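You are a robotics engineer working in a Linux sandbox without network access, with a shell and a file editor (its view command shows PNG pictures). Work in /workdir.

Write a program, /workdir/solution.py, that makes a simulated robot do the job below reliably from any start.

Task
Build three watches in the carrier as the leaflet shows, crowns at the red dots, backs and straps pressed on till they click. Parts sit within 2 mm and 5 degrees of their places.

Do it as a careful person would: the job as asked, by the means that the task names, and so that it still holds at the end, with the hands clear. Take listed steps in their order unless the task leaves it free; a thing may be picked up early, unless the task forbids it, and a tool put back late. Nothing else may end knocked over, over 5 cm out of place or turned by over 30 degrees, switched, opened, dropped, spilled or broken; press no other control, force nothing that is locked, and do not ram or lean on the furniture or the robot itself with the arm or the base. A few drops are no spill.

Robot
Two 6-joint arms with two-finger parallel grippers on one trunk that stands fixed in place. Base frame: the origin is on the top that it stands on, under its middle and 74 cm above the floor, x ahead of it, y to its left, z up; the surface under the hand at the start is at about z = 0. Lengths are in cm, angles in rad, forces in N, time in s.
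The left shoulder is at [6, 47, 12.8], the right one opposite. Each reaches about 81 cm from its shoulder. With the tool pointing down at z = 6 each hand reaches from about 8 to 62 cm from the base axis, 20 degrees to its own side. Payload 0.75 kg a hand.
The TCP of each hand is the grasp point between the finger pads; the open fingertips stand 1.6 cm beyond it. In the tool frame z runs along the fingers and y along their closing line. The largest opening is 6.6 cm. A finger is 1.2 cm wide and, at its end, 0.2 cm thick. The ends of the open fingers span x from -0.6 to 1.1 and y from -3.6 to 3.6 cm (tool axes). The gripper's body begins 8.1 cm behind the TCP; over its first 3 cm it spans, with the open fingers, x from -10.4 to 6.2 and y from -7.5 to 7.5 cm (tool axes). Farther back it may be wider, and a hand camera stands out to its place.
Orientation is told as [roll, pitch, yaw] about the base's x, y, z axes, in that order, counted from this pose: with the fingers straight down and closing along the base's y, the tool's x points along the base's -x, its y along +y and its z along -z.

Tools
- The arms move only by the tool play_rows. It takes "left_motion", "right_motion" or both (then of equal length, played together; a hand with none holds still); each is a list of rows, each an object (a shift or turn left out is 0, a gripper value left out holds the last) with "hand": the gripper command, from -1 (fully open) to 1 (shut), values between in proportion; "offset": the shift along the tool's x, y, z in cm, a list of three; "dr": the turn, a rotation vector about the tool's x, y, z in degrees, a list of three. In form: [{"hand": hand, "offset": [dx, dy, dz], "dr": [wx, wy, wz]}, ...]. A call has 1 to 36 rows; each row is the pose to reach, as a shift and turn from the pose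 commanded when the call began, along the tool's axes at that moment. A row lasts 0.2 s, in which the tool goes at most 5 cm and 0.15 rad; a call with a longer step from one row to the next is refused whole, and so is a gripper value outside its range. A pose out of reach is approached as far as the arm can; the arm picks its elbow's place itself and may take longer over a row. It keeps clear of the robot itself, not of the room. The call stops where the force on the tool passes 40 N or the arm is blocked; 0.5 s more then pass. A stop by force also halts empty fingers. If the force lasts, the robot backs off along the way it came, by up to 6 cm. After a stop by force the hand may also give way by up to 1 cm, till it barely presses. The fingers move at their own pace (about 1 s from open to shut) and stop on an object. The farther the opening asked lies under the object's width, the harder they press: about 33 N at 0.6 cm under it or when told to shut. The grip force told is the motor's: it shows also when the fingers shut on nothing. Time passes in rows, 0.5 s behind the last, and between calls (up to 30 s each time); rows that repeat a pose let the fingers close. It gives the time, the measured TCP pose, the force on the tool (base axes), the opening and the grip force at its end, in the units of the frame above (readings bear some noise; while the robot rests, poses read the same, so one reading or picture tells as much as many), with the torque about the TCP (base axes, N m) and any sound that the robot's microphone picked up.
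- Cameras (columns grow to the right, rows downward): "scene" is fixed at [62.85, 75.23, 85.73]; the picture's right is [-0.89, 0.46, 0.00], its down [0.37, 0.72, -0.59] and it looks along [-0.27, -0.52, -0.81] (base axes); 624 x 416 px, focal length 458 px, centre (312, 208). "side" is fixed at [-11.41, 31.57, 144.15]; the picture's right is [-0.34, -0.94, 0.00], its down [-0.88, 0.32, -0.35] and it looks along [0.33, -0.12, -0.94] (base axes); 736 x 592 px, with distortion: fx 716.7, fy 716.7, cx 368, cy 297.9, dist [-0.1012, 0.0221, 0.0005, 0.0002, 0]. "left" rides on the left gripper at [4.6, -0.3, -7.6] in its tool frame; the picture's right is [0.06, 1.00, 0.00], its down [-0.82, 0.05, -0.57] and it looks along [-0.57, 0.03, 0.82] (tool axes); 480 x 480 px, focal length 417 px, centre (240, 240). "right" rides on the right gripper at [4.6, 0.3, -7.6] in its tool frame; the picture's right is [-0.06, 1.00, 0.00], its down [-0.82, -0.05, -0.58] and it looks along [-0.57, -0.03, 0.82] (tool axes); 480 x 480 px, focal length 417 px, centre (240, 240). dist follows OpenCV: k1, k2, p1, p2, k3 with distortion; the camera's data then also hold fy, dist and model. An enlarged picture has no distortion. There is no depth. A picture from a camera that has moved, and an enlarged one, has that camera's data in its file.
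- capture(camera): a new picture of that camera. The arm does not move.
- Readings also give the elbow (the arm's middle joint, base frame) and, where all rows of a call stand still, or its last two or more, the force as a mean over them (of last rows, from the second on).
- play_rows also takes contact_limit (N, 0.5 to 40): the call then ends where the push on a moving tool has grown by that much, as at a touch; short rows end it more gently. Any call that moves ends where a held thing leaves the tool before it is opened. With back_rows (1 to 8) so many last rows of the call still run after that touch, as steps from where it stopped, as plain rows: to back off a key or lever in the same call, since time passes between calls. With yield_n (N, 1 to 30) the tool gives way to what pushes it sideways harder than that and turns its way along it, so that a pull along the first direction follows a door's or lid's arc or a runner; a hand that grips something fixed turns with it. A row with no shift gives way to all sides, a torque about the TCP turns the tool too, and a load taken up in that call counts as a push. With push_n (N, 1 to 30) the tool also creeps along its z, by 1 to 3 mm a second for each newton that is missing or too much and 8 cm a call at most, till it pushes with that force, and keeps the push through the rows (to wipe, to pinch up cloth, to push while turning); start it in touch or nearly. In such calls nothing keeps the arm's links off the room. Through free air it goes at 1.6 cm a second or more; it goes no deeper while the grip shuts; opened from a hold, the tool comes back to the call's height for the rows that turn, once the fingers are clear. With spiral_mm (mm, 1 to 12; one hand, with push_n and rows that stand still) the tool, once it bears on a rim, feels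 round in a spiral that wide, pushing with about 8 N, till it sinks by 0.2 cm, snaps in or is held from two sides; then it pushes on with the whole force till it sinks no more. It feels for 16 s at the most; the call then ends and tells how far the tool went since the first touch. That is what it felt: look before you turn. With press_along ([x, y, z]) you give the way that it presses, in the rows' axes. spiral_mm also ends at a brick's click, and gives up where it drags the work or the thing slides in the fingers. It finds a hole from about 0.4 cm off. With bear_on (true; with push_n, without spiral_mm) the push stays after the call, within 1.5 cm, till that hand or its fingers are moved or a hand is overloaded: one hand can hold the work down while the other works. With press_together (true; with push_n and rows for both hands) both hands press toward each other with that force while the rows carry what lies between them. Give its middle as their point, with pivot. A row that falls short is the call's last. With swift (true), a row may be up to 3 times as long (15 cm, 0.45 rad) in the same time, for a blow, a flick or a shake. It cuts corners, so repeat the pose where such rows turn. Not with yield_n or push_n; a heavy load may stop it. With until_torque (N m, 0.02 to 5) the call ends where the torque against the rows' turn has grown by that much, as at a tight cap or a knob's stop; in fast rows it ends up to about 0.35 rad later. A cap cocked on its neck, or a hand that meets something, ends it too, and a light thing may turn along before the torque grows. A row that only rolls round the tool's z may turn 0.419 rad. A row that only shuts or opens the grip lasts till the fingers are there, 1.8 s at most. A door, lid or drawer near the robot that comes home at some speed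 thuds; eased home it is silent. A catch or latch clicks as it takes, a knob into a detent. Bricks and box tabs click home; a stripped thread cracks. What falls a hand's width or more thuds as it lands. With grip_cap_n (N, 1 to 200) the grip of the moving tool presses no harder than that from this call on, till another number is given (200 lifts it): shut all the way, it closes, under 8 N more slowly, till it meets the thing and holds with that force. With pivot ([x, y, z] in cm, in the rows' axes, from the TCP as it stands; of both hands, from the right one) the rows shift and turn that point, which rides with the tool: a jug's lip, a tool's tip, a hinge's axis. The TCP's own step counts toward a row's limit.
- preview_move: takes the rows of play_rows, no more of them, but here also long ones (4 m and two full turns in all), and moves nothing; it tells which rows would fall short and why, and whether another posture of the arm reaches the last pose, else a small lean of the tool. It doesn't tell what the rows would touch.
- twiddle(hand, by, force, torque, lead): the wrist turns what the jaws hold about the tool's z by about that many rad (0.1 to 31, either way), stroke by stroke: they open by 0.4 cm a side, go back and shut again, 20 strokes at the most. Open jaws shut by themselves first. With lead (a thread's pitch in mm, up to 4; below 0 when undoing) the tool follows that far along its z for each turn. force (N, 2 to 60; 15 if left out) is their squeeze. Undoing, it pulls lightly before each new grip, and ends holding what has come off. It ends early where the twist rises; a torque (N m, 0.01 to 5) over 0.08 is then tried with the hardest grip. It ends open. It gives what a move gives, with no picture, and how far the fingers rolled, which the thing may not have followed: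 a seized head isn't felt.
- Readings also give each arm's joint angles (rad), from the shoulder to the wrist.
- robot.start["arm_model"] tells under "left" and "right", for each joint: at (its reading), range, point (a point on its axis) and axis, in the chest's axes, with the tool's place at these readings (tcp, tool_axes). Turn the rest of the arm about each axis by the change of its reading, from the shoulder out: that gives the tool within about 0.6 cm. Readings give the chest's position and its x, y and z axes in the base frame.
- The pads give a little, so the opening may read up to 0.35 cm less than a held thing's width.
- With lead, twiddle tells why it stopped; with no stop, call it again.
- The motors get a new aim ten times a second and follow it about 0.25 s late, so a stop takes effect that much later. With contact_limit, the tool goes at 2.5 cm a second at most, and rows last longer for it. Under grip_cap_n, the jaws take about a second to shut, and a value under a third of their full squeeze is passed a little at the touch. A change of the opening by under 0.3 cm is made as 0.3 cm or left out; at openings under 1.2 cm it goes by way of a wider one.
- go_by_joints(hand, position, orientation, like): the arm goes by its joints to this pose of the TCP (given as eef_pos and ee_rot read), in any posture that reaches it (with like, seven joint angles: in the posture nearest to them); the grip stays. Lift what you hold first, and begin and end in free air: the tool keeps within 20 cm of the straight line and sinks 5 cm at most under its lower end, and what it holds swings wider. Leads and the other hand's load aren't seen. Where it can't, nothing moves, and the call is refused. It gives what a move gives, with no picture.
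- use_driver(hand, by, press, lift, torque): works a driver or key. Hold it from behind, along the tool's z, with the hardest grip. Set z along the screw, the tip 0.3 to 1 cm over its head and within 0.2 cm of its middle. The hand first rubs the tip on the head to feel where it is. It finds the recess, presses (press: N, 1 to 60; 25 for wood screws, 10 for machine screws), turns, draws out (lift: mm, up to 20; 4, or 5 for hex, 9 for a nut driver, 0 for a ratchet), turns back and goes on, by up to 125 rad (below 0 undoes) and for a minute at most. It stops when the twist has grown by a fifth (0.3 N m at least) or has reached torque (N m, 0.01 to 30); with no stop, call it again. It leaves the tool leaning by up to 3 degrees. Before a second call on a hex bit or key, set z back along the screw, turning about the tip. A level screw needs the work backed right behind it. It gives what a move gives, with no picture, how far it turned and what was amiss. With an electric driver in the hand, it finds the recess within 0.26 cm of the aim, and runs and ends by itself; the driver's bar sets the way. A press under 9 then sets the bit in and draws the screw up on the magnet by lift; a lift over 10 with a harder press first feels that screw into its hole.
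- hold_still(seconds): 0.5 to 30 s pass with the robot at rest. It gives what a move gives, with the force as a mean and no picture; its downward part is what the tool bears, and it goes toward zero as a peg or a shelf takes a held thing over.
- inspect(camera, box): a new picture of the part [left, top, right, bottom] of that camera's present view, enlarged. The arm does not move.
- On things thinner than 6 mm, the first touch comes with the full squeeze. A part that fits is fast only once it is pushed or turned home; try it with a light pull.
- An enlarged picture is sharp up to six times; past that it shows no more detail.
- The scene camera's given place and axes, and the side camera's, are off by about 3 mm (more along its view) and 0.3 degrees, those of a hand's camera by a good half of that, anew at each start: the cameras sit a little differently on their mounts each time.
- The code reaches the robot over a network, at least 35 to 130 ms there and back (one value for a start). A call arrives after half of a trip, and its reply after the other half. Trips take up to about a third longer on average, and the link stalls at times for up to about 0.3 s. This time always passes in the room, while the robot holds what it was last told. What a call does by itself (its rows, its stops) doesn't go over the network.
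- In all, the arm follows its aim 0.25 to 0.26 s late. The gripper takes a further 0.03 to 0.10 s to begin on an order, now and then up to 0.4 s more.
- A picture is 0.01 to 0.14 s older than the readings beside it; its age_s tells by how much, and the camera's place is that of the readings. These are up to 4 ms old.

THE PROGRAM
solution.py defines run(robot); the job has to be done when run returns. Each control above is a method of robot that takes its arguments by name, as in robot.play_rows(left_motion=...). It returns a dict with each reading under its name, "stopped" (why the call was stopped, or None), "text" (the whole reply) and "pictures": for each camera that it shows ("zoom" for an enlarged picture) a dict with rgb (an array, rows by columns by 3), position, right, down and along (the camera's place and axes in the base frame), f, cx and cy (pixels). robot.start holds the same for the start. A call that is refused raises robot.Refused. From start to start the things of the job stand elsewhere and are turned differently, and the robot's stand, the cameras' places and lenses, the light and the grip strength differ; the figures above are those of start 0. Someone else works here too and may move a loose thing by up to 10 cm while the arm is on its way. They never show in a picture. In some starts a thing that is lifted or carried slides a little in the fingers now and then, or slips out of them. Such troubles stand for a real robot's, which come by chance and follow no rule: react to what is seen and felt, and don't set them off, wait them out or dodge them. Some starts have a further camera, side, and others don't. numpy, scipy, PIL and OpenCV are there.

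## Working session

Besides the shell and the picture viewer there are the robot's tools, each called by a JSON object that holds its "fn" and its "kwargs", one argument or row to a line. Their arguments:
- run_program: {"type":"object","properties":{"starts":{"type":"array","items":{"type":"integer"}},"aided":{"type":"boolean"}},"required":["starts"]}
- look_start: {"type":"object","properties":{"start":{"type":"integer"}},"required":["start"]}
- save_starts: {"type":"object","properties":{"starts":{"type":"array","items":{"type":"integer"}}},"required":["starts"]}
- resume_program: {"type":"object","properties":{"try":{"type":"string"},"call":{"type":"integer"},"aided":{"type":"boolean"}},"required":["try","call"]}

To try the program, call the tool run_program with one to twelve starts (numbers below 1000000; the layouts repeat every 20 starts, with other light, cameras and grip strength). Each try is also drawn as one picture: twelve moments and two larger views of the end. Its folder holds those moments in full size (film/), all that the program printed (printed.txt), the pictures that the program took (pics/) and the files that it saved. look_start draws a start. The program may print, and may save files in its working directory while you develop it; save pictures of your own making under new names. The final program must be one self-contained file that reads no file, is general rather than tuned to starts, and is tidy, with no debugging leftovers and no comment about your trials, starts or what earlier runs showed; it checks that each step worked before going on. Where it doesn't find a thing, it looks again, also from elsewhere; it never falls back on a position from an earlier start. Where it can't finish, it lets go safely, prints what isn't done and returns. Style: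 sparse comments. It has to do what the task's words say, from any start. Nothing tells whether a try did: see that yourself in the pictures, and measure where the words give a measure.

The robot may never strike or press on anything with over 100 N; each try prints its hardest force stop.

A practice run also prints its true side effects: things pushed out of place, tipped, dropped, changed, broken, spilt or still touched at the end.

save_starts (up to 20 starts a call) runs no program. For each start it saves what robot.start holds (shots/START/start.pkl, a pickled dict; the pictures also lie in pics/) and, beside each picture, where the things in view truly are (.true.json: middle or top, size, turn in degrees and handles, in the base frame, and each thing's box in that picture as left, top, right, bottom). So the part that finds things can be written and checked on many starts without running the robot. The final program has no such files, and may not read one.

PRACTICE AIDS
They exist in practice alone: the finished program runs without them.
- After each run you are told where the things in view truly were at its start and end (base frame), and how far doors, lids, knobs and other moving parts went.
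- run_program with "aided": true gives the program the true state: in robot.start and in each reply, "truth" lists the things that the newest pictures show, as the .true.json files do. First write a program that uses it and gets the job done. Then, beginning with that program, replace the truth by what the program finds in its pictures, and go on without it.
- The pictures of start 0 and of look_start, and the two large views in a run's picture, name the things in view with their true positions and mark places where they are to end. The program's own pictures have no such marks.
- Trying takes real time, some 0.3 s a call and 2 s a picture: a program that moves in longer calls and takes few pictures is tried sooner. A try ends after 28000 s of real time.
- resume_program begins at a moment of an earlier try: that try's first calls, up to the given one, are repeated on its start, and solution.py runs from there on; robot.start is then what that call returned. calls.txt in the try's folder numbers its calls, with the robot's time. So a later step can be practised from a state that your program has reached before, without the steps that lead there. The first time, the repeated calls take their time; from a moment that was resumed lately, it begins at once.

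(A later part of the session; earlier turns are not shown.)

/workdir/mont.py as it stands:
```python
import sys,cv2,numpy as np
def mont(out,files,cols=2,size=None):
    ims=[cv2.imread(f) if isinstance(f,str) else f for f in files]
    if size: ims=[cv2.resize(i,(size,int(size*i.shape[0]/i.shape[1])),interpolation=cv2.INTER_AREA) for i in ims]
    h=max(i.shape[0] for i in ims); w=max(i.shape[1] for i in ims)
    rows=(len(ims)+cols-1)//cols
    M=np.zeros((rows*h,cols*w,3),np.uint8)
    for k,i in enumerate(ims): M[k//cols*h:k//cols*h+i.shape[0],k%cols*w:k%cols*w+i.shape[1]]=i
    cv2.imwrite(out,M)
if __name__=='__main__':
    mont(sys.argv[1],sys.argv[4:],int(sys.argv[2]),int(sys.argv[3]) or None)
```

```bash
cd /workdir && cat src/c_parts.py src/c_search.py; cat dev.py dbg.py | head -80; cat dr.py ep.sh sm.sh
```

```text
# ---------------------------------------------------------------- the things (own axes: x to the crown, z up)

TINTS = ('black', 'white', 'pink')
LANES = (-8.0, 0.0, 8.0)
CORNERS = ((1, 1), (1, -1), (-1, 1), (-1, -1))
PLATE = -0.37
FAR_EDGE = 14.8


def nest_shape(tint, x=0.0, s=None):
    s = (s or Shape()).prism(rect(x - 2.297, x + 2.297, -3.555, 3.555), PLATE, 0, 'gold')
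    s.label(rect(x - 1.39, x + 1.39, -1.196, 1.196), 0, tint).label(disc(x + 2.9, 0, 0.326), PLATE, 'dot')
    for y in (5.536, -4.925, -8.015):
        s.prism(rect(x - 0.794, x + 0.794, y - 0.3, y + 0.3), PLATE, 0.645, 'gold')
    for k in CORNERS:
        s.prism(rect(2.08, 2.305, 1.095, 1.905) * k + [x, 0], 0, 0.375, 'gold')
        s.prism(rect(1.195, 1.905, 3.28, 3.507) * k + [x, 0], 0, 0.375, 'gold')
    return s


def carrier_shape(tints):
    s = Shape().prism(rect(-12.46, 12.46, -12.46, FAR_EDGE), PLATE - 0.92, PLATE, 'plate')
    for x, tint in zip(LANES, tints):
        nest_shape(tint, x, s).prism(rect(x - 0.794, x + 0.794, 11.435, 12.035), PLATE, 0.645, 'gold')
        s.label(rect(x - 1.42, x + 1.42, 12.99, 14.64), PLATE, tint)
    return s


def case_shape(tint):
    def wall(inset, z):
        return raised(rounded(1.953 - inset, 2.302 - inset, 0.795 - inset), z)
    s = Shape().ring([wall(0, 0.24), wall(0, 0.99), wall(0.04, 1.05), wall(0.21, 1.05), wall(0.314, 0.94),
                      wall(0.314, 0.24)], tint)
    s.prism(rounded(1.85, 2.2, 0.7), 0.25, 0.295, tint, False)
    s.label(rect(-1.293, 1.293, -1.645, 1.645), 0.295, 'screen').label(rect(-0.3, 0.897, -1.248, -0.35), 0.3, 'flex')
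    for k in CORNERS:
        s.prism(rect(1.16, 1.488, 2.15, 3.158) * k, 0.13, 0.94, tint)
    for k in CORNERS[:2]:
        s.prism(rect(-1.17, 1.17, 2.2, 3.105) * k, 0.16, 0.323, tint)
    s.loft([np.c_[np.full(12, x), disc(0, 0.635, 0.3)] for x in (1.93, 2.17)], 'other', False)
    return s.prism(np.array([[-1.7, 1.215], [-0.865, 2.05], [-1.55, 1.9]]), 0.29, 0.745, 'gold')


def board_shape(_=None):
    def wall(inset, z):
        return raised(rounded(1.3 - inset, 1.5 - inset, 0.25 - inset, 2, (0, -0.35)), z)
    a, b, c, k = 1.588, 1.93, 0.298, 0.797
    outline = [[a, c - b], [a, b - c], [a - c, b], [k - a, b], [-a, b - k], [-a, c - b], [c - a, -b], [a - c, -b]]
    s = Shape().prism(np.array(outline), 0, 0.1, 'pcb')
    s.ring([wall(0, 0.1), wall(0, 0.36), wall(0.045, 0.42), wall(0.1, 0.42), wall(0.2, 0.3), wall(0.2, 0.1)], 'black')
    s.prism(rect(-1.2, 1.2, -1.75, 1.05), 0.1, 0.12, 'black', False)
    for y in -0.9 + 0.39 * np.arange(6):
        s.label(rect(1.372, 1.56, y - 0.12, y + 0.12), 0.1, 'gold')
    plug = rect(-0.595, 1.0, 1.24, 1.795)
    return s.prism(plug, 0.1, 0.315, 'black', False).label(plug, 0.315, 'steel')


def cell_shape(_=None):
    top = rect(-1.045, 1.045, -1.251, 1.251)
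    s = Shape().prism(top, 0.03, 0.35, 'mirror', False).label(top, 0.35, 'foil')
    return s.label(rect(-0.966, 0.966, 0.79, 1.184), 0.4, 'tape')


def back_shape(tint):
    s = Shape().prism(rounded(1.9, 2.25, 0.745), 0.256, 0.385, tint)
    s.loft([raised(disc(0, 0, 1.245, 24), 0.385), raised(disc(0, 0, 1.146, 24), 0.6)], 'lens')
    for k in (-0.4, 0.4):
        s.label(rect(-0.114, 0.114, -0.114, 0.114) + [k, 0], 0.6, 'green')
        s.label(rect(-0.114, 0.114, -0.114, 0.114) + [0, k], 0.6, 'diode')
    return s


def holed_shape(tint):
    s = Shape().prism(rect(-1.083, 1.083, 0.025, 0.74), 0.07, 0.598, tint)
    s.prism(np.vstack([rounded(1.091, 11.87, 0.9)[:10], [[-1.091, 0.65], [1.091, 0.65]]]), 0.285, 0.6, tint)
    return with_holes(s, tint, 0.6)


def with_holes(s, tint, z):
    for k in range(8):
        s.label(rect(-0.2, 0.2, -0.1, 0.1) + [0, 5.575 + 0.7 * k], z, 'tray' if tint == 'black' else 'black')
    return s


def buckle_shape(tint):
    s = Shape().prism(rect(-1.083, 1.083, -0.74, -0.025), 0.07, 0.598, tint)
    s.prism(rect(-1.091, 1.091, -7.83, -0.65), 0.31, 0.6, tint).prism(rect(-1.27, 1.27, -7.11, -6.46), 0.18, 0.8, tint)
    for x in (-1.25, 0, 1.25):
        s.prism(rect(x - 0.12, x + 0.12, -9.0, -7.5), 0.35, 0.6, 'other', False)
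    return s.prism(rect(-1.25, 1.25, -9.15, -8.9), 0.35, 0.6, 'other', False)


def finger_shape(opening, length=5.636):
    """Both fingers, from the point midway between their ends, in the tool's axes."""
    s = Shape()
    tip = rect(-0.505, 0.505, 0.002, 0.153)
    root = tip + (rect(-2.39, 1.685, 0.506, 2.484) - tip) * length / 5.636
    for k in CORNERS[:2]:
        s.loft([raised((tip + [0, opening / 2]) * k, 0), raised((root + [0, opening / 2]) * k, -length)], 'finger')
    return s


def underside_shape(kind, tint):
    s = shape_of(kind, tint).overturned()
    if kind == 'case':
        s.loft([raised(rounded(1.953, 2.302, 0.795), 0.81), raised(rounded(1.75, 2.1, 0.6), 1.05)], tint, False)
        s.label(rounded(1.66, 2.0, 0.5), 1.05, 'glass')
    elif kind == 'cell':
        s.label(rect(-1.045, 1.045, -1.251, 1.251), 0.375, 'white')
    elif kind == 'back':
        s.prism(rounded(1.6, 1.95, 0.48), 0.34, 0.6, tint)
    elif kind == 'holed':
        with_holes(s, tint, 0.318)
    return s


@lru_cache(None)
def shape_of(kind, tint=None):
    if kind.endswith(' under'):
        return underside_shape(kind.split()[0], tint)
    return {'carrier': carrier_shape, 'nest': nest_shape, 'case': case_shape, 'board': board_shape, 'cell': cell_shape,
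            'back': back_shape, 'buckle': buckle_shape, 'holed': holed_shape}[kind](tint)


# ---------------------------------------------------------------- finding things in a picture

GRAIN = 4.0
SLANT = np.radians(33)
SIGNS = {'nest': ('gold', 'round'), 'case': ('flex', 'screen'), 'board': ('pcb', 'black'), 'cell': ('tape', 'foil'),
         'back': ('green', 'lens')}


def tints_of(kind):
    return (None,) if kind.startswith(('board', 'cell')) else TINTS


@lru_cache(None)
def bounds(kind):
    corners = shape_of(kind, tints_of(kind)[-1]).corners()
    return np.array([corners.min(0), corners.max(0)])


@lru_cache(None)
def pattern(kind, yaw):
    """The materials that a map of the ground shows round a thing's middle; -1 where it is not."""
    half = int(norm(np.ptp(bounds(kind), axis=0)) / 2 * GRAIN) + 4
    k = np.arange(-2 * half - 0.5, 2 * half + 1) / (2 * GRAIN)
    grid = np.stack(np.meshgrid(k, k, [0.0], indexing='ij'), -1).reshape(-1, 3)
    along = np.array([np.sin(SLANT), 0, -np.cos(SLANT)])
    pic = Picture({'rgb': np.zeros((1, 1, 3)), 'f': 1e3, 'cx': 0, 'cy': 0, 'position': -100 * along,
                   'right': [0, 1, 0], 'down': np.cross(along, [0, 1, 0]), 'along': along})
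    M = inv(pic.told) @ flat(yaw=yaw) @ pose(-bounds(kind).mean(0))
    uv = pic.project(apply(inv(pic.told), grid))
    _, material, _, owner = cast(pic, [(shape_of(kind, tints_of(kind)[-1]), M)], uv, 'mat')
    return np.where(owner < 0, -1, material).reshape(len(k), len(k))


def ground_map(pic, z):
    """The picture laid flat at height z, with the hidden parts filled in smoothly, and the map's pose."""
    height = pic.eye[2, 3] - z
    corner = flat(*pic.eye[:2, 3], z, np.arctan2(pic.eye[1, 2], pic.eye[0, 2])) @ pose((-1, -0.95 * height, 0))
    grid = np.stack(np.meshgrid(np.arange(0, 1.75 * height, 1 / GRAIN), np.arange(0, 1.9 * height, 1 / GRAIN), [0.0],
                                indexing='ij'), -1)[:, :, 0]
    uv = pic.project(apply(inv(pic.eye) @ corner, grid))
    seen = pic.inside(uv) & (cast(pic, pic.blocked, uv.reshape(-1, 2), 'mat')[3] < 0).reshape(uv.shape[:2])
    seen = cv2.erode(seen.astype(np.float32), np.ones((3, 3)))[..., None]
    image = pic.sample(uv, round(float(np.clip(0.3 * pic.f / (1.3 * height * GRAIN), 0.7, 2.5)), 1)) * seen
    fill = cv2.GaussianBlur(image, (0, 0), 6) / (cv2.GaussianBlur(seen, (0, 0), 6)[..., None] + 1e-4)
    return image + fill * (1 - seen), seen[..., 0], corner


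def candidates(pic, kind, ground, z, heading, most=7):
    """The tints and poses at which the colours of a thing standing at height z correlate best with the picture."""
    image, seen, corner = ground_map(pic, z + bounds(kind)[:, 2].mean())
    planes = [np.ascontiguousarray(image[..., c]) - 128 for c in range(3)]
    square = sum(p * p for p in planes)
    count = 60 if np.ptp(bounds(kind)[:, 1]) > 8 else 30
    yaws = [yaw for yaw in np.arange(count) * 2 * np.pi / count
            if heading is None or abs(wrap(yaw + yaw_of(corner) - heading)) < 0.9]
    scores = []
    for yaw in yaws:
        material = pattern(kind, yaw)
        size = (len(material) // 2,) * 2
        weight = cv2.dilate((material >= 0).astype(np.float32), disc_kernel(4))
        weight = cv2.resize(weight, size, interpolation=cv2.INTER_AREA)
        weight /= weight.sum()
        variance = cv2.filter2D(square, -1, weight) - sum(cv2.filter2D(p, -1, weight) ** 2 for p in planes)
        spread = np.sqrt(np.maximum(variance, 0) + 60) / (cv2.filter2D(seen, -1, weight) ** 2 + 1e-3)
        for tint in tints_of(kind):
            colours = np.vstack([COLOURS, PAINT[ground]]).astype(np.float32)
            colours[MATERIALS.index('pink')] = PAINT[tint or 'pink']
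            wanted = cv2.resize(colours[material], size, interpolation=cv2.INTER_AREA)
            wanted -= (wanted * weight[..., None]).sum((0, 1))
            wanted *= weight[..., None] / np.sqrt((wanted ** 2 * weight[..., None]).sum())
            scores.append(sum(cv2.filter2D(p, -1, wanted[..., c]) for c, p in enumerate(planes)) / spread)
    scores = np.array(scores)
    best = scores.max(0)
    peaks = np.argwhere((best == cv2.dilate(best, disc_kernel(6))) & (best > 0.3))
    for i, j in sorted(peaks, key=lambda at: -best[at[0], at[1]])[:most]:
        yaw, tint = divmod(scores[:, i, j].argmax(), len(tints_of(kind)))
        yield tints_of(kind)[tint], corner @ flat(i / GRAIN, j / GRAIN, 0, yaws[yaw])


def disc_kernel(r):
    return cv2.getStructuringElement(cv2.MORPH_ELLIPSE, (2 * r + 1, 2 * r + 1))


class Likeness:
    """Compares the picture with scene[0]: the part of it in view, the median colour on each material and round it,
    and how much of the picture's variance these colours explain."""

    def __init__(self, pic, scene):
        shape, M = scene[0]
        Y = apply(M, shape.corners())
        box, margin = pic.project(Y), 0.6 * pic.f / max(Y[:, 2].mean(), 5)
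        low, high = np.clip([box.min(0) - margin, box.max(0) + margin], -pic.size, 2 * pic.size)
        pitch = max(0.7, np.sqrt(np.prod(high - low) / 6000))
        uv = np.stack(np.meshgrid(*(np.arange(a, b + pitch, pitch) for a, b in zip(low, high))), -1)
        _, material, _, owner = cast(pic, scene[:1], uv.reshape(-1, 2), 'mat')
        material, own = material.reshape(uv.shape[:2]), owner.reshape(uv.shape[:2]) == 0
        clear = (cast(pic, scene, uv.reshape(-1, 2), 'mat')[3] <= 0).reshape(own.shape) & pic.inside(uv)
        near = (cv2.dilate(own.astype(np.uint8), disc_kernel(int(margin / pitch) + 1)) > 0) & clear
        self.shown = (own & clear).sum() / max(own.sum(), 1)
        rgb = pic.sample(uv)
        parts = {name: near & own & (material == k) for k, name in enumerate(MATERIALS)}
        parts['round'] = near & ~own
        self.colours = {name: np.median(rgb[at], 0) for name, at in parts.items() if at.sum() > 3}
        self.rosy = {name: np.percentile(rgb[parts[name]] @ [0.5, -1, 0.5], 70) for name in self.colours}
        self.match = 0.0
        if len(self.colours) > 1:
            drawn = rgb.copy()
            for name, colour in self.colours.items():
                drawn[parts[name]] = colour
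            drawn = cv2.GaussianBlur(drawn, (0, 0), 1.0 / pitch)
            self.match = 1 - ((drawn - rgb)[near] ** 2).sum() / (rgb[near].var(0).sum() * near.sum() + 1)

    def tint(self, name):
        if name not in self.colours or 'round' not in self.colours:
            return None
        if self.rosy[name] > 17:
            return 'pink'
        return 'white' if self.colours[name].sum() > 1.15 * self.colours['round'].sum() else 'black'

    def signed(self, kind):
        """Whether the thing's telltale colour is there."""
        a, b = SIGNS[kind]
        if a not in self.colours or b not in self.colours:
            return False
        seen, wanted = self.colours[a] - self.colours[b], np.subtract(PAINT[a], PAINT.get(b, 0))
        seen, wanted = seen - seen.mean(), unit(wanted - wanted.mean())
        return seen @ wanted > max(14, 0.8 * norm(seen))


def strap_length_fits(pic, kind, M, colours, tint):
    """Whether the strap's colour runs the whole length of this kind of strap, and no farther."""
    def off(y):
        at = np.stack(np.meshgrid([-0.7, -0.45, 0.45, 0.7], y + np.linspace(-0.4, 0.4, 5), [0.6]), -1).reshape(-1, 3)
        return np.mean(norm(pic.sample(pic.project(apply(M, at))) - colours[tint], axis=1))
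    inside, beyond = ((0.7, 3, 5, 7, 9, 10.8), (-1.6, 13)) if kind == 'holed' else ((-0.7, -2.5, -4, -5.5), (1.2, -8.6))
    worst, least = max(map(off, inside)), min(map(off, beyond))
    if DEBUG: DEBUG.note = '%.0f %.0f' % (worst, least)
    return least > max(1.2 * worst, 27)


def detect(pic, kind, ground, z, heading=None):
    """The things of a kind that the picture shows in full, each as (tint, pose, match); heading is about their yaw."""
    found = []
    middle = pose(bounds(kind).mean(0))

    def attempt(tint, at):
        f = fit(pic, shape_of(kind, tint), inv(pic.eye) @ at @ inv(middle), [1, 1, 1, 0.05, 0.05, 0.15],
                pic.blocked, ground, slide=0.9 * pic.f / norm((at - pic.eye)[:3, 3]), reach=5.5)
        return f, Likeness(pic, [(shape_of(kind, tint), f.M)] + pic.blocked)

    for tint, at in candidates(pic, kind, ground, z, heading):
        if any(norm((T @ middle - at)[:2, 3]) < 2 for _, T, _ in found):
            continue
        flips = (0, np.pi) if heading is None else (0,)
        f, like = max((attempt(tint, at @ flat(yaw=yaw)) for yaw in flips), key=lambda pair: pair[1].match)
        if tint and like.tint(tint) not in (tint, None):
            tint = like.tint(tint)
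            f, like = attempt(tint, pic.eye @ f.M @ middle)
        T = pic.eye @ f.M
        ok = (like.shown > 0.85 and like.match > 0.3 and f.share > (0.5 if kind in ('board', 'case') else 0.73) and abs(T[2, 3] - z) < 5 and T[2, 2] > 0.95
              and like.tint(tint) == tint
              and (like.signed(kind) if kind in SIGNS else strap_length_fits(pic, kind, f.M, like.colours, tint)))
        if DEBUG: DEBUG(kind, tint, ok, f, like, pic)
        if ok:
            found.append((tint, T, like.match))
    return found
DEBUG=None
import pickle,glob,sys,time
for f in sorted(glob.glob('/workdir/src/*.py')): exec(compile(open(f).read(),f,'exec'))
from dbg import overlay
from mont import mont
rad=np.radians; deg=np.degrees
np.set_printoptions(suppress=True,linewidth=200)
def start(i): return pickle.load(open(f'/workdir/shots/{i}/start.pkl','rb'))
def repic(d):
    p=Picture.__new__(Picture); p.__dict__.update(d); p.blocked=[(finger_shape(d["opening"],8),d["mount"])]; return p
def survey(n):
    return [(s,repic(d)) for s,d in pickle.load(open(glob.glob(f'/workdir/runs/0[12][90]_start{n}/log.pkl')[0],'rb'))]
SURV=[20,21,23,27,29,31,33,38]
def load(run):
    d=glob.glob(f'/workdir/runs/{run}*')[0]
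    if glob.glob(d+'/stream.pkl'):
        P,L=[],[]; f=open(d+'/stream.pkl','rb')
        try:
            while 1:
                e=pickle.load(f); (P if 'png' in e else L).append(e)
        except Exception: pass
    else: P,L=pickle.load(open(d+'/log.pkl','rb'))
    pics={}
    for d in P:
        d=dict(d); d['rgb']=cv2.imdecode(d.pop('png'),1); pics[d['n']]=d
    return pics,L
def shp(name,tint,opening=None):
    return shape_of('carrier',TINTS) if name=='carrier' else finger_shape(opening,8) if name=='?' else shape_of(name,tint)
def refit(pics,e,**k):
    p=repic(pics[e['n']]); a=dict(M0=e['M0'],doubt=e['doubt'],ground=e['ground'],slide=e['slide'],reach=e['reach'],others=[(shp(n,t,e['opening']),M) for n,t,M in e['others']]); a.update(k)
    return p,fit(p,shp(e['name'],e['tint']),**a)
def crop(p,fs,c,R=100,S=3,gain=1.4):
    im=overlay(p,fs,S,gain); return cv2.getRectSubPix(im,(2*R*S,2*R*S),(float(c[0])*S,float(c[1])*S))[::-1,::-1].copy()
def last(L,n,name): return [e for e in L if e['n']==n and e['name']==name][-1]
import numpy as np,cv2
def overlay(pic,fits,scale=1,gain=1):
    im=(255*(pic.rgb[...,::-1]/255)**(1/gain)).astype(np.uint8)
    im=cv2.resize(im,None,fx=scale,fy=scale,interpolation=cv2.INTER_CUBIC)
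    for f in fits:
        if not hasattr(f,'marks'): continue
        Y=f.marks.X@f.M[:3,:3].T+f.M[:3,3]
        for uv,g in zip((pic.project(Y)+.5)*scale-.5,f.good):
            cv2.circle(im,tuple(int(v) for v in np.round(uv*8)),8,(0,255,0) if g else (0,0,255),-1,cv2.LINE_AA,3)
    return im
import re,sys,glob,ast
import numpy as np
for d in sorted(glob.glob('runs/%s*'%sys.argv[1])):
    print('==',d); cur=[]
    for l in open(d+'/log.txt'):
        if 'fit p' in l: continue
        cur.append(l)
        if ' INSTALL ' in l or 'GAVE UP' in l:
            txt=''.join(cur); cur=[]
            drops=[]
            for m in re.finditer(r'TRUTH \w+ (.*) trail (.*)',txt):
                tr=ast.literal_eval(m[2]); best=[]
                for e in m[1].split('; '):
                    k=re.match(r'(\w+) (\[.*\]) y(\S+) t(\S+)',e)
                    if k and tr: c=ast.literal_eval(k[2]); best.append((np.hypot(c[0]-tr[0][0],c[1]-tr[0][1]),k[1],c,k[3],k[4]))
                tint=re.search(r'of the (\w+) watch',l)[1]
                best=sorted(b for b in best if b[1] in (tint,'framed','silver'))
                drops.append('d%.0f %s y%s t%s'%(best[0][0],best[0][2],best[0][3][:-2],best[0][4]) if best else '?')
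            P=re.findall(r'   P (.*)',txt); ok='True' in l
            if P or not ok: print(l[:12],re.search(r'(\w+)( strap)? of the (\w+)',l).group(1,3),'OK' if ok else 'FAIL','H' if 'HARNESS' in txt else '-','%d troubles'%len(P),' | '.join(drops[:2]))
# sh ep.sh RUN_startN FROM TO : the log between two times, without the routine lines
awk -v a=$2 -v b=$3 '{t=substr($0,2,4)+0} t>=a&&t<=b' runs/$1/log.txt | grep -v -E 'fit p|   press |   ! (pick|put|find|servo)|CELL|fingers [0-9.]+ ->|servo True' | sed -E 's/ +/ /g; s/\[ /[/g; s/^\[([0-9]+) c[0-9]+\]/\1/; s/ of the (\w+) watch/ \1/' | cut -c1-${W:-130}
# summary of the notable lines
for r in "$@"; do for d in runs/$r*; do echo == $d; grep -E '^\[.*\](   ! |   EVENT|   TRUTH|   servo False| INSTALL.*False|  seen.*False|  pressed.*False| Traceback)' $d/log.txt | grep -v "heard: snap" | cut -c1-${W:-150} | head -${N:-30}; done; done
```

```bash
cd /workdir && cat p1.py | head -20 && cat > p4.py <<'EOF'
import re
def sub(f, a, b, n=1):
    s = open(f).read(); assert s.count(a) >= 1, (f, a); assert n != 1 or s.count(a) == 1, (f, a, s.count(a)); open(f, 'w').write(s.replace(a, b))
def between(f, a, b, new):
    s = open(f).read(); i = s.index(a); j = s.index(b, i) if b else len(s); open(f, 'w').write(s[:i] + new + s[j:])
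EOF
cp p4.py ed.py; grep -h -i -E "carrier|moved" runs/04[0-4]*/printed.txt | head; ls runs | tail -12; ls runs/042*/ | head -30
```

```text
import re
def sub(f,a,b,n=1):
    s=open(f).read(); assert s.count(a)>=1,(f,a[:60]); assert n==0 or s.count(a)==n,(f,a[:60],s.count(a)); open(f,'w').write(s.replace(a,b))
def between(f,a,b,new):
    s=open(f).read(); i=s.index(a); j=s.index(b,i) if b else len(s); open(f,'w').write(s[:i]+new+s[j:])
the carrier is not where it was
the carrier is not where it was
the carrier is not where it was
the carrier is not where it was
the carrier is not where it was
the carrier is not where it was
the carrier is not where it was
the carrier is not where it was
the carrier is not where it was
042_start40
042_start43
042_start47
042_start58
044_start62
044_start64
044_start65
044_start66
044_start68
044_start69
044_start70
044_start72
runs/042_start40/:
calls.txt
film
film.png
log.txt
o006.jpg
o007.jpg
o008.jpg
o009.jpg
o010.jpg
o011.jpg
o012.jpg
o014.jpg
o015.jpg
o016.jpg
o017.jpg
o018.jpg
o019.jpg
o020.jpg
o026.jpg
o027.jpg
o028.jpg
o029.jpg
o030.jpg
o031.jpg
o032.jpg
o033.jpg
o034.jpg
o035.jpg
o036.jpg
```

```bash
cd /workdir && grep -c "carrier is not where" runs/04[0-4]*/log.txt; for f in runs/04[0-4]*/log.txt; do grep -B2 -m1 "carrier is not where" $f | cut -c1-160 | sed "s|^|${f:5:12} |"; done
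```

```text
runs/040_start25/log.txt:0
runs/040_start31/log.txt:8
runs/040_start40/log.txt:2
runs/040_start43/log.txt:0
runs/040_start47/log.txt:0
runs/040_start58/log.txt:0
runs/041_start25/log.txt:0
runs/041_start31/log.txt:0
runs/041_start40/log.txt:6
runs/041_start43/log.txt:0
runs/041_start47/log.txt:0
runs/041_start58/log.txt:0
runs/042_start40/log.txt:0
runs/042_start43/log.txt:0
runs/042_start47/log.txt:0
runs/042_start58/log.txt:0
runs/044_start62/log.txt:5
runs/044_start64/log.txt:0
runs/044_start65/log.txt:0
runs/044_start66/log.txt:0
runs/044_start68/log.txt:17
runs/044_start69/log.txt:0
runs/044_start70/log.txt:5
runs/044_start72/log.txt:0
040_start31/ [ 615 c473]    fingers 5.40 -> 5.39 0.2 [ 14.51  -4.91   4.31 -88.82]
040_start31/ [ 617 c475]     fit p174 carrier share 0.54 n 87 err 0.53 moved [-0.04  0.01  0.05] [0.1 0.1 0.1]
040_start31/ [ 617 c475]   ! servo the carrier is not where it was
040_start40/ [ 669 c576]     fit p236 back share 0.99 n 228 err 0.49 moved [-0.01 -0.   -0.  ] [ 0.  -0.3  0.1]
040_start40/ [ 669 c576]     fit p236 carrier share 0.52 n 125 err 0.57 moved [ 0.04  0.05 -0.01] [-0.1 -0.1 -0.2]
040_start40/ [ 669 c576]   ! servo the carrier is not where it was
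041_start40/ [ 626 c457]     fit p183 back share 0.99 n 156 err 0.41 moved [ 0.01  0.   -0.  ] [ 0.   0.  -0.1]
041_start40/ [ 626 c457]     fit p183 carrier share 0.55 n 127 err 0.66 moved [ 0. -0.  0.] [ 0. -0. -0.]
041_start40/ [ 626 c457]   ! put the carrier is not where it was
044_start62/ [2608 c1635]     fit p544 holed share 0.77 n 156 err 0.29 moved [ 0.   -0.01  0.01] [-0. -0.  0.]
044_start62/ [2608 c1635]     fit p544 carrier share 0.32 n 31 err 0.67 moved [-0.17  0.18  0.11] [-0.7  0.   0.2]
044_start62/ [2608 c1635]   ! servo the carrier is not where it was
044_start68/ [3264 c2391]    fingers 2.70 -> 2.7 0.1 [ 24.88  -1.46   4.17 175.  ]
044_start68/ [3265 c2393]     fit p926 carrier share 0.97 n 16 err 0.34 moved [-0.07 -0.02 -0.1 ] [ 0.1  0.  -0. ]
044_start68/ [3265 c2393]   ! servo the carrier is not where it was
044_start70/ [ 848 c604]     fit p196 board share 0.88 n 95 err 0.53 moved [ 0.    0.   -0.01] [ 0.2 -0.  -0. ]
044_start70/ [ 848 c604]     fit p196 carrier share 0.26 n 44 err 0.64 moved [ 0.01  0.04 -0.05] [ 0.1 -0.2 -0.1]
044_start70/ [ 848 c604]   ! servo the carrier is not where it was
```

```bash
cd /workdir && cat ov.py; python - <<'E'
import cv2,numpy as np
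ims=[cv2.imread('runs/%s/o%03d.jpg'%a) for a in (('044_start62',544),('044_start68',926),('044_start70',196))]
cv2.imwrite('v/a.png',np.hstack(ims))
E
grep -n "carrier is not where" runs/044_start{62,68,70}/log.txt | cut -c1-90 | awk 'NR%2'; grep -B1 "carrier is not where" runs/044_start{62,68,70}/log.txt | grep "fit p" | cut -c14-100
```

```text
import sys,glob,cv2,pickle
from mont import mont
ims=[]; run=None
for a in sys.argv[1:]:
    if '_' in a: d=glob.glob(f'runs/{a}*')[0]; continue
    im=cv2.imread(f'{d}/o{int(a):03d}.jpg')
    if im is None:
        f=open(d+'/stream.pkl','rb')
        while 1:
            e=pickle.load(f)
            if 'png' in e and e['n']==int(a): break
        im=cv2.imdecode(e['png'],1)[::-1,::-1,::-1].copy()
    cv2.putText(im,d.split('start')[-1]+'/'+a,(5,20),0,.7,(0,255,255),2); ims.append(im)
mont('v/a.png',ims,min(len(ims),3 if len(ims) not in(4,7,8) else 4))
runs/044_start62/log.txt:1900:[2608 c1635]   ! servo the carrier is not where it was
runs/044_start62/log.txt:1902:[2608 c1635]    P the carrier is not where it was
runs/044_start62/log.txt:2117:[2796 c1771]    P the carrier is not where it was
runs/044_start68/log.txt:2621:[3265 c2393]   ! pick the carrier is not where it was
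runs/044_start68/log.txt:2900:[3599 c2613]   ! pick the carrier is not where it was
runs/044_start68/log.txt:2905:[3602 c2615]   ! pick the carrier is not where it was
runs/044_start68/log.txt:2910:[3605 c2617]   ! pick the carrier is not where it was
runs/044_start68/log.txt:2915:[3608 c2619]   ! pick the carrier is not where it was
runs/044_start68/log.txt:2920:[3612 c2621]   ! pick the carrier is not where it was
runs/044_start68/log.txt:2925:[3615 c2623]   ! pick the carrier is not where it was
runs/044_start68/log.txt:2930:[3618 c2625]   ! pick the carrier is not where it was
runs/044_start70/log.txt:665:[ 848 c604]   ! servo the carrier is not where it was
runs/044_start70/log.txt:667:[ 848 c604]    P the carrier is not where it was
runs/044_start70/log.txt:1026:[1156 c852]    P the carrier is not where it was
t62/log.txt-[2608 c1635]     fit p544 carrier share 0.32 n 31 err 0.67 moved [-0.17  0.
t62/log.txt-[2796 c1771]     fit p587 carrier share 0.94 n 25 err 0.56 moved [-0.01 -0.
t68/log.txt-[3265 c2393]     fit p926 carrier share 0.97 n 16 err 0.34 moved [-0.07 -0.
t68/log.txt-[3599 c2613]     fit p995 carrier share 0.61 n 20 err 0.42 moved [ 0. -0.  
t68/log.txt-[3602 c2615]     fit p996 carrier share 0.15 n 11 err 0.47 moved [ 0.22 -0.
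t68/log.txt-[3605 c2617]     fit p997 carrier share 0.48 n 16 err 0.53 moved [ 0.   -0.
t68/log.txt-[3608 c2619]     fit p998 carrier share 0.61 n 20 err 0.52 moved [ 0. -0.  
t68/log.txt-[3612 c2621]     fit p999 carrier share 0.63 n 22 err 0.46 moved [ 0.07 -0.
t68/log.txt-[3615 c2623]     fit p1000 carrier share 0.56 n 19 err 0.45 moved [ 0.08 -0
t68/log.txt-[3618 c2625]     fit p1001 carrier share 0.73 n 24 err 0.54 moved [-0. -0. 
t70/log.txt-[ 848 c604]     fit p196 carrier share 0.26 n 44 err 0.64 moved [ 0.01  0.0
t70/log.txt-[1156 c852]     fit p282 carrier share 0.39 n 57 err 0.39 moved [ 0. -0.  0
```

View /workdir/v/a.png

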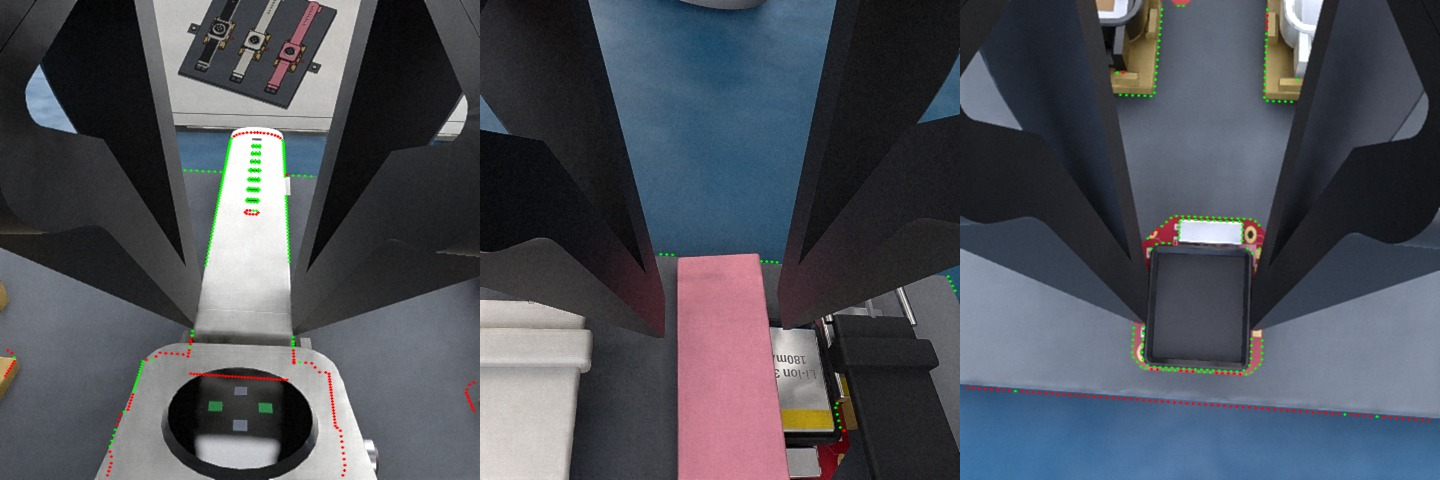

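```bash
cd /workdir && awk '{t=substr($0,2,4)+0} t>=2560&&t<=2700' runs/044_start62/log.txt | grep -v "   press " | cut -c1-140 | sed -E 's/ +/ /g' | grep -v "fit p.*\(carrier share 0.[6-9]\|holed share 0.[6-9]\)" | head -50
```

```text
[2561 c1598] servo True p531 [ 0.04 -0.05 0.1 ] [0.1 0.6 0.2] r 58
[2562 c1599] fingers 2.98 -> 2.98 0.1 [39.44 -0.47 2.33 -2.19]
[2566 c1602] fit p532 case share 0.61 n 21 err 0.50 moved [ 0.01 -0. 0. ] [ 0. 0. -0.4]
[2566 c1602] seen p532 holed [0.07 0.47 0.13] [0.2 0.4 0.4] False
[2566 c1602] put seat
[2572 c1605] fingers 3.20 -> 3.28 0.1 [39.74 -0.55 5.29 -1.68]
[2576 c1609] servo True p534 [-0.04 0.01 0.09] [-0.1 0.3 0.4] r 58
[2580 c1614] servo False p537 [ 0.01 -0.01 -0.18] [0.2 0. 0.1] r 58
[2580 c1614] ! pick the fingers did not get down round the holed strap of the white watch
[2580 c1614] P the fingers did not get down round the holed strap of the white watch
[2587 c1618] fingers 3.20 -> 3.18 0.1 [39.9 -0.41 5.54 -1.82]
[2591 c1621] servo True p539 [-0.05 -0.04 0.05] [-0.1 0.2 0.4] r 58
[2594 c1625] servo True p541 [-0.03 0.07 -0.1 ] [0.3 0.2 0.3] r 58
[2596 c1626] fingers 0.00 -> 2.17 9.4 [39.95 -0.61 2.25 -1.79]
[2598 c1627] picked holed strap of the white watch left heading 90 lean 18 opening 2.17 9.1 [-0.06 -0. -0.08] [-0. -0.2 0. ]
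[2600 c1629] fit p542 holed share 0.56 n 75 err 0.40 moved [0.08 0.12 0.1 ] [0.5 3.1 2.7]
[2600 c1629] fit p542 holed share 0.30 n 77 err 0.78 moved [-0.01 -0.2 -0.3 ] [-3.9 -0.5 -0.3]
[2600 c1629] fit p542 holed share 0.45 n 40 err 0.43 moved [-0.04 0.2 -0.3 ] [ 1.3 -0.6 -0.9]
[2600 c1629] fit p542 holed share 0.19 n 44 err 0.75 moved [-0.02 0.05 0.16] [-0.5 1.8 -0.7]
[2606 c1633] servo True p543 [-0.01 0.05 0.08] [0.1 0.4 0.5] r 58
[2608 c1635] fit p544 carrier share 0.32 n 31 err 0.67 moved [-0.17 0.18 0.11] [-0.7 0. 0.2]
[2608 c1635] ! servo the carrier is not where it was
[2608 c1635] ! put the carrier is not where it was
[2608 c1635] P the carrier is not where it was
[2609 c1636] fingers 0.00 -> 2.17 9.4 [39.52 -0.63 2.95 -2.04]
[2613 c1639] fit p545 holed share 0.51 n 127 err 0.67 moved [ 0.01 -0.67 -0.41] [-0.9 -0. 0.1]
[2613 c1639] fit p545 holed share 0.55 n 76 err 0.29 moved [-0.05 0.06 0.18] [ 0.4 -2. -2. ]
[2613 c1639] fit p545 holed share 0.24 n 62 err 0.75 moved [ 0. -0.58 -0.56] [-1.5 0.1 0.1]
[2613 c1639] fit p545 holed share 0.18 n 44 err 0.62 moved [ 0.01 -0.48 0. ] [-2.4 -0.3 0.1]
[2616 c1641] fit p546 holed share 0.53 n 134 err 0.69 moved [ 0.01 -0.75 -0.35] [-0.9 -0.1 0.1]
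[2616 c1641] fit p546 holed share 0.54 n 95 err 0.40 moved [-0.05 0.19 0.1 ] [ 7.6 -1.3 -1.2]
[2616 c1641] fit p546 holed share 0.32 n 82 err 0.73 moved [-0. -0.12 -0.25] [-6.6 -0.2 0.1]
[2616 c1641] fit p546 holed share 0.30 n 73 err 0.57 moved [0.01 0.86 0.24] [-2.1 -0.4 0.2]
[2616 c1641] servo True p546 [0.03 0.06 0.03] [-0.2 0.1 0.3] r 55
[2619 c1643] fit p547 holed share 0.59 n 127 err 0.67 moved [ 0.01 -0.71 -0.39] [-0.9 -0.1 0.1]
[2619 c1643] fit p547 holed share 0.33 n 64 err 0.75 moved [ 0. -0.55 -0.6 ] [-1.5 -0.1 0. ]
[2619 c1643] fit p547 holed share 0.16 n 39 err 0.64 moved [0.02 0.39 0.27] [ 1.3 -0.9 0.4]
[2619 c1643] servo True p547 [0.03 0.18 0.03] [0.1 0. 0.3] r 55
[2621 c1644] fingers 2.97 -> 2.98 0.0 [39.76 3.53 1.55 -2.74]
[2625 c1647] fit p548 case share 0.50 n 21 err 0.54 moved [0.25 0.01 0. ] [ 0. 0. -0.3]
[2625 c1647] fit p548 holed share 1.00 n 175 err 0.27 moved [0.06 0.52 0.22] [-0.9 -0.3 0.4]
[2625 c1647] seen p548 holed [-4.04 1.06 -0.58] [-1.9 -0.2 -0. ] away
[2625 c1647] put [-4. 2.8]
[2628 c1649] fit p549 holed share 1.00 n 287 err 0.32 moved [-0.01 -0.02 0. ] [-0. 0. -0.1]
[2630 c1650] fingers 3.20 -> 3.28 0.1 [40.51 3.41 4.5 -2.95]
[2635 c1654] fit p550 holed share 1.00 n 279 err 0.26 moved [0. 0. 0.] [-0.1 -0. -0. ]
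[2635 c1654] servo True p550 [ 0.06 0.06 -0.03] [-0.1 -0.2 -0.1] r 55
[2637 c1656] fit p551 holed share 1.00 n 272 err 0.19 moved [-0.01 0.01 -0. ] [-0.1 -0. -0. ]
[2637 c1656] servo True p551 [-0.07 -0.03 -0.1 ] [ 0.1 -0.1 -0.3] r 55
[2639 c1657] fingers 0.00 -> 2.14 8.8 [40.51 3.6 1.36 -3.02]
```

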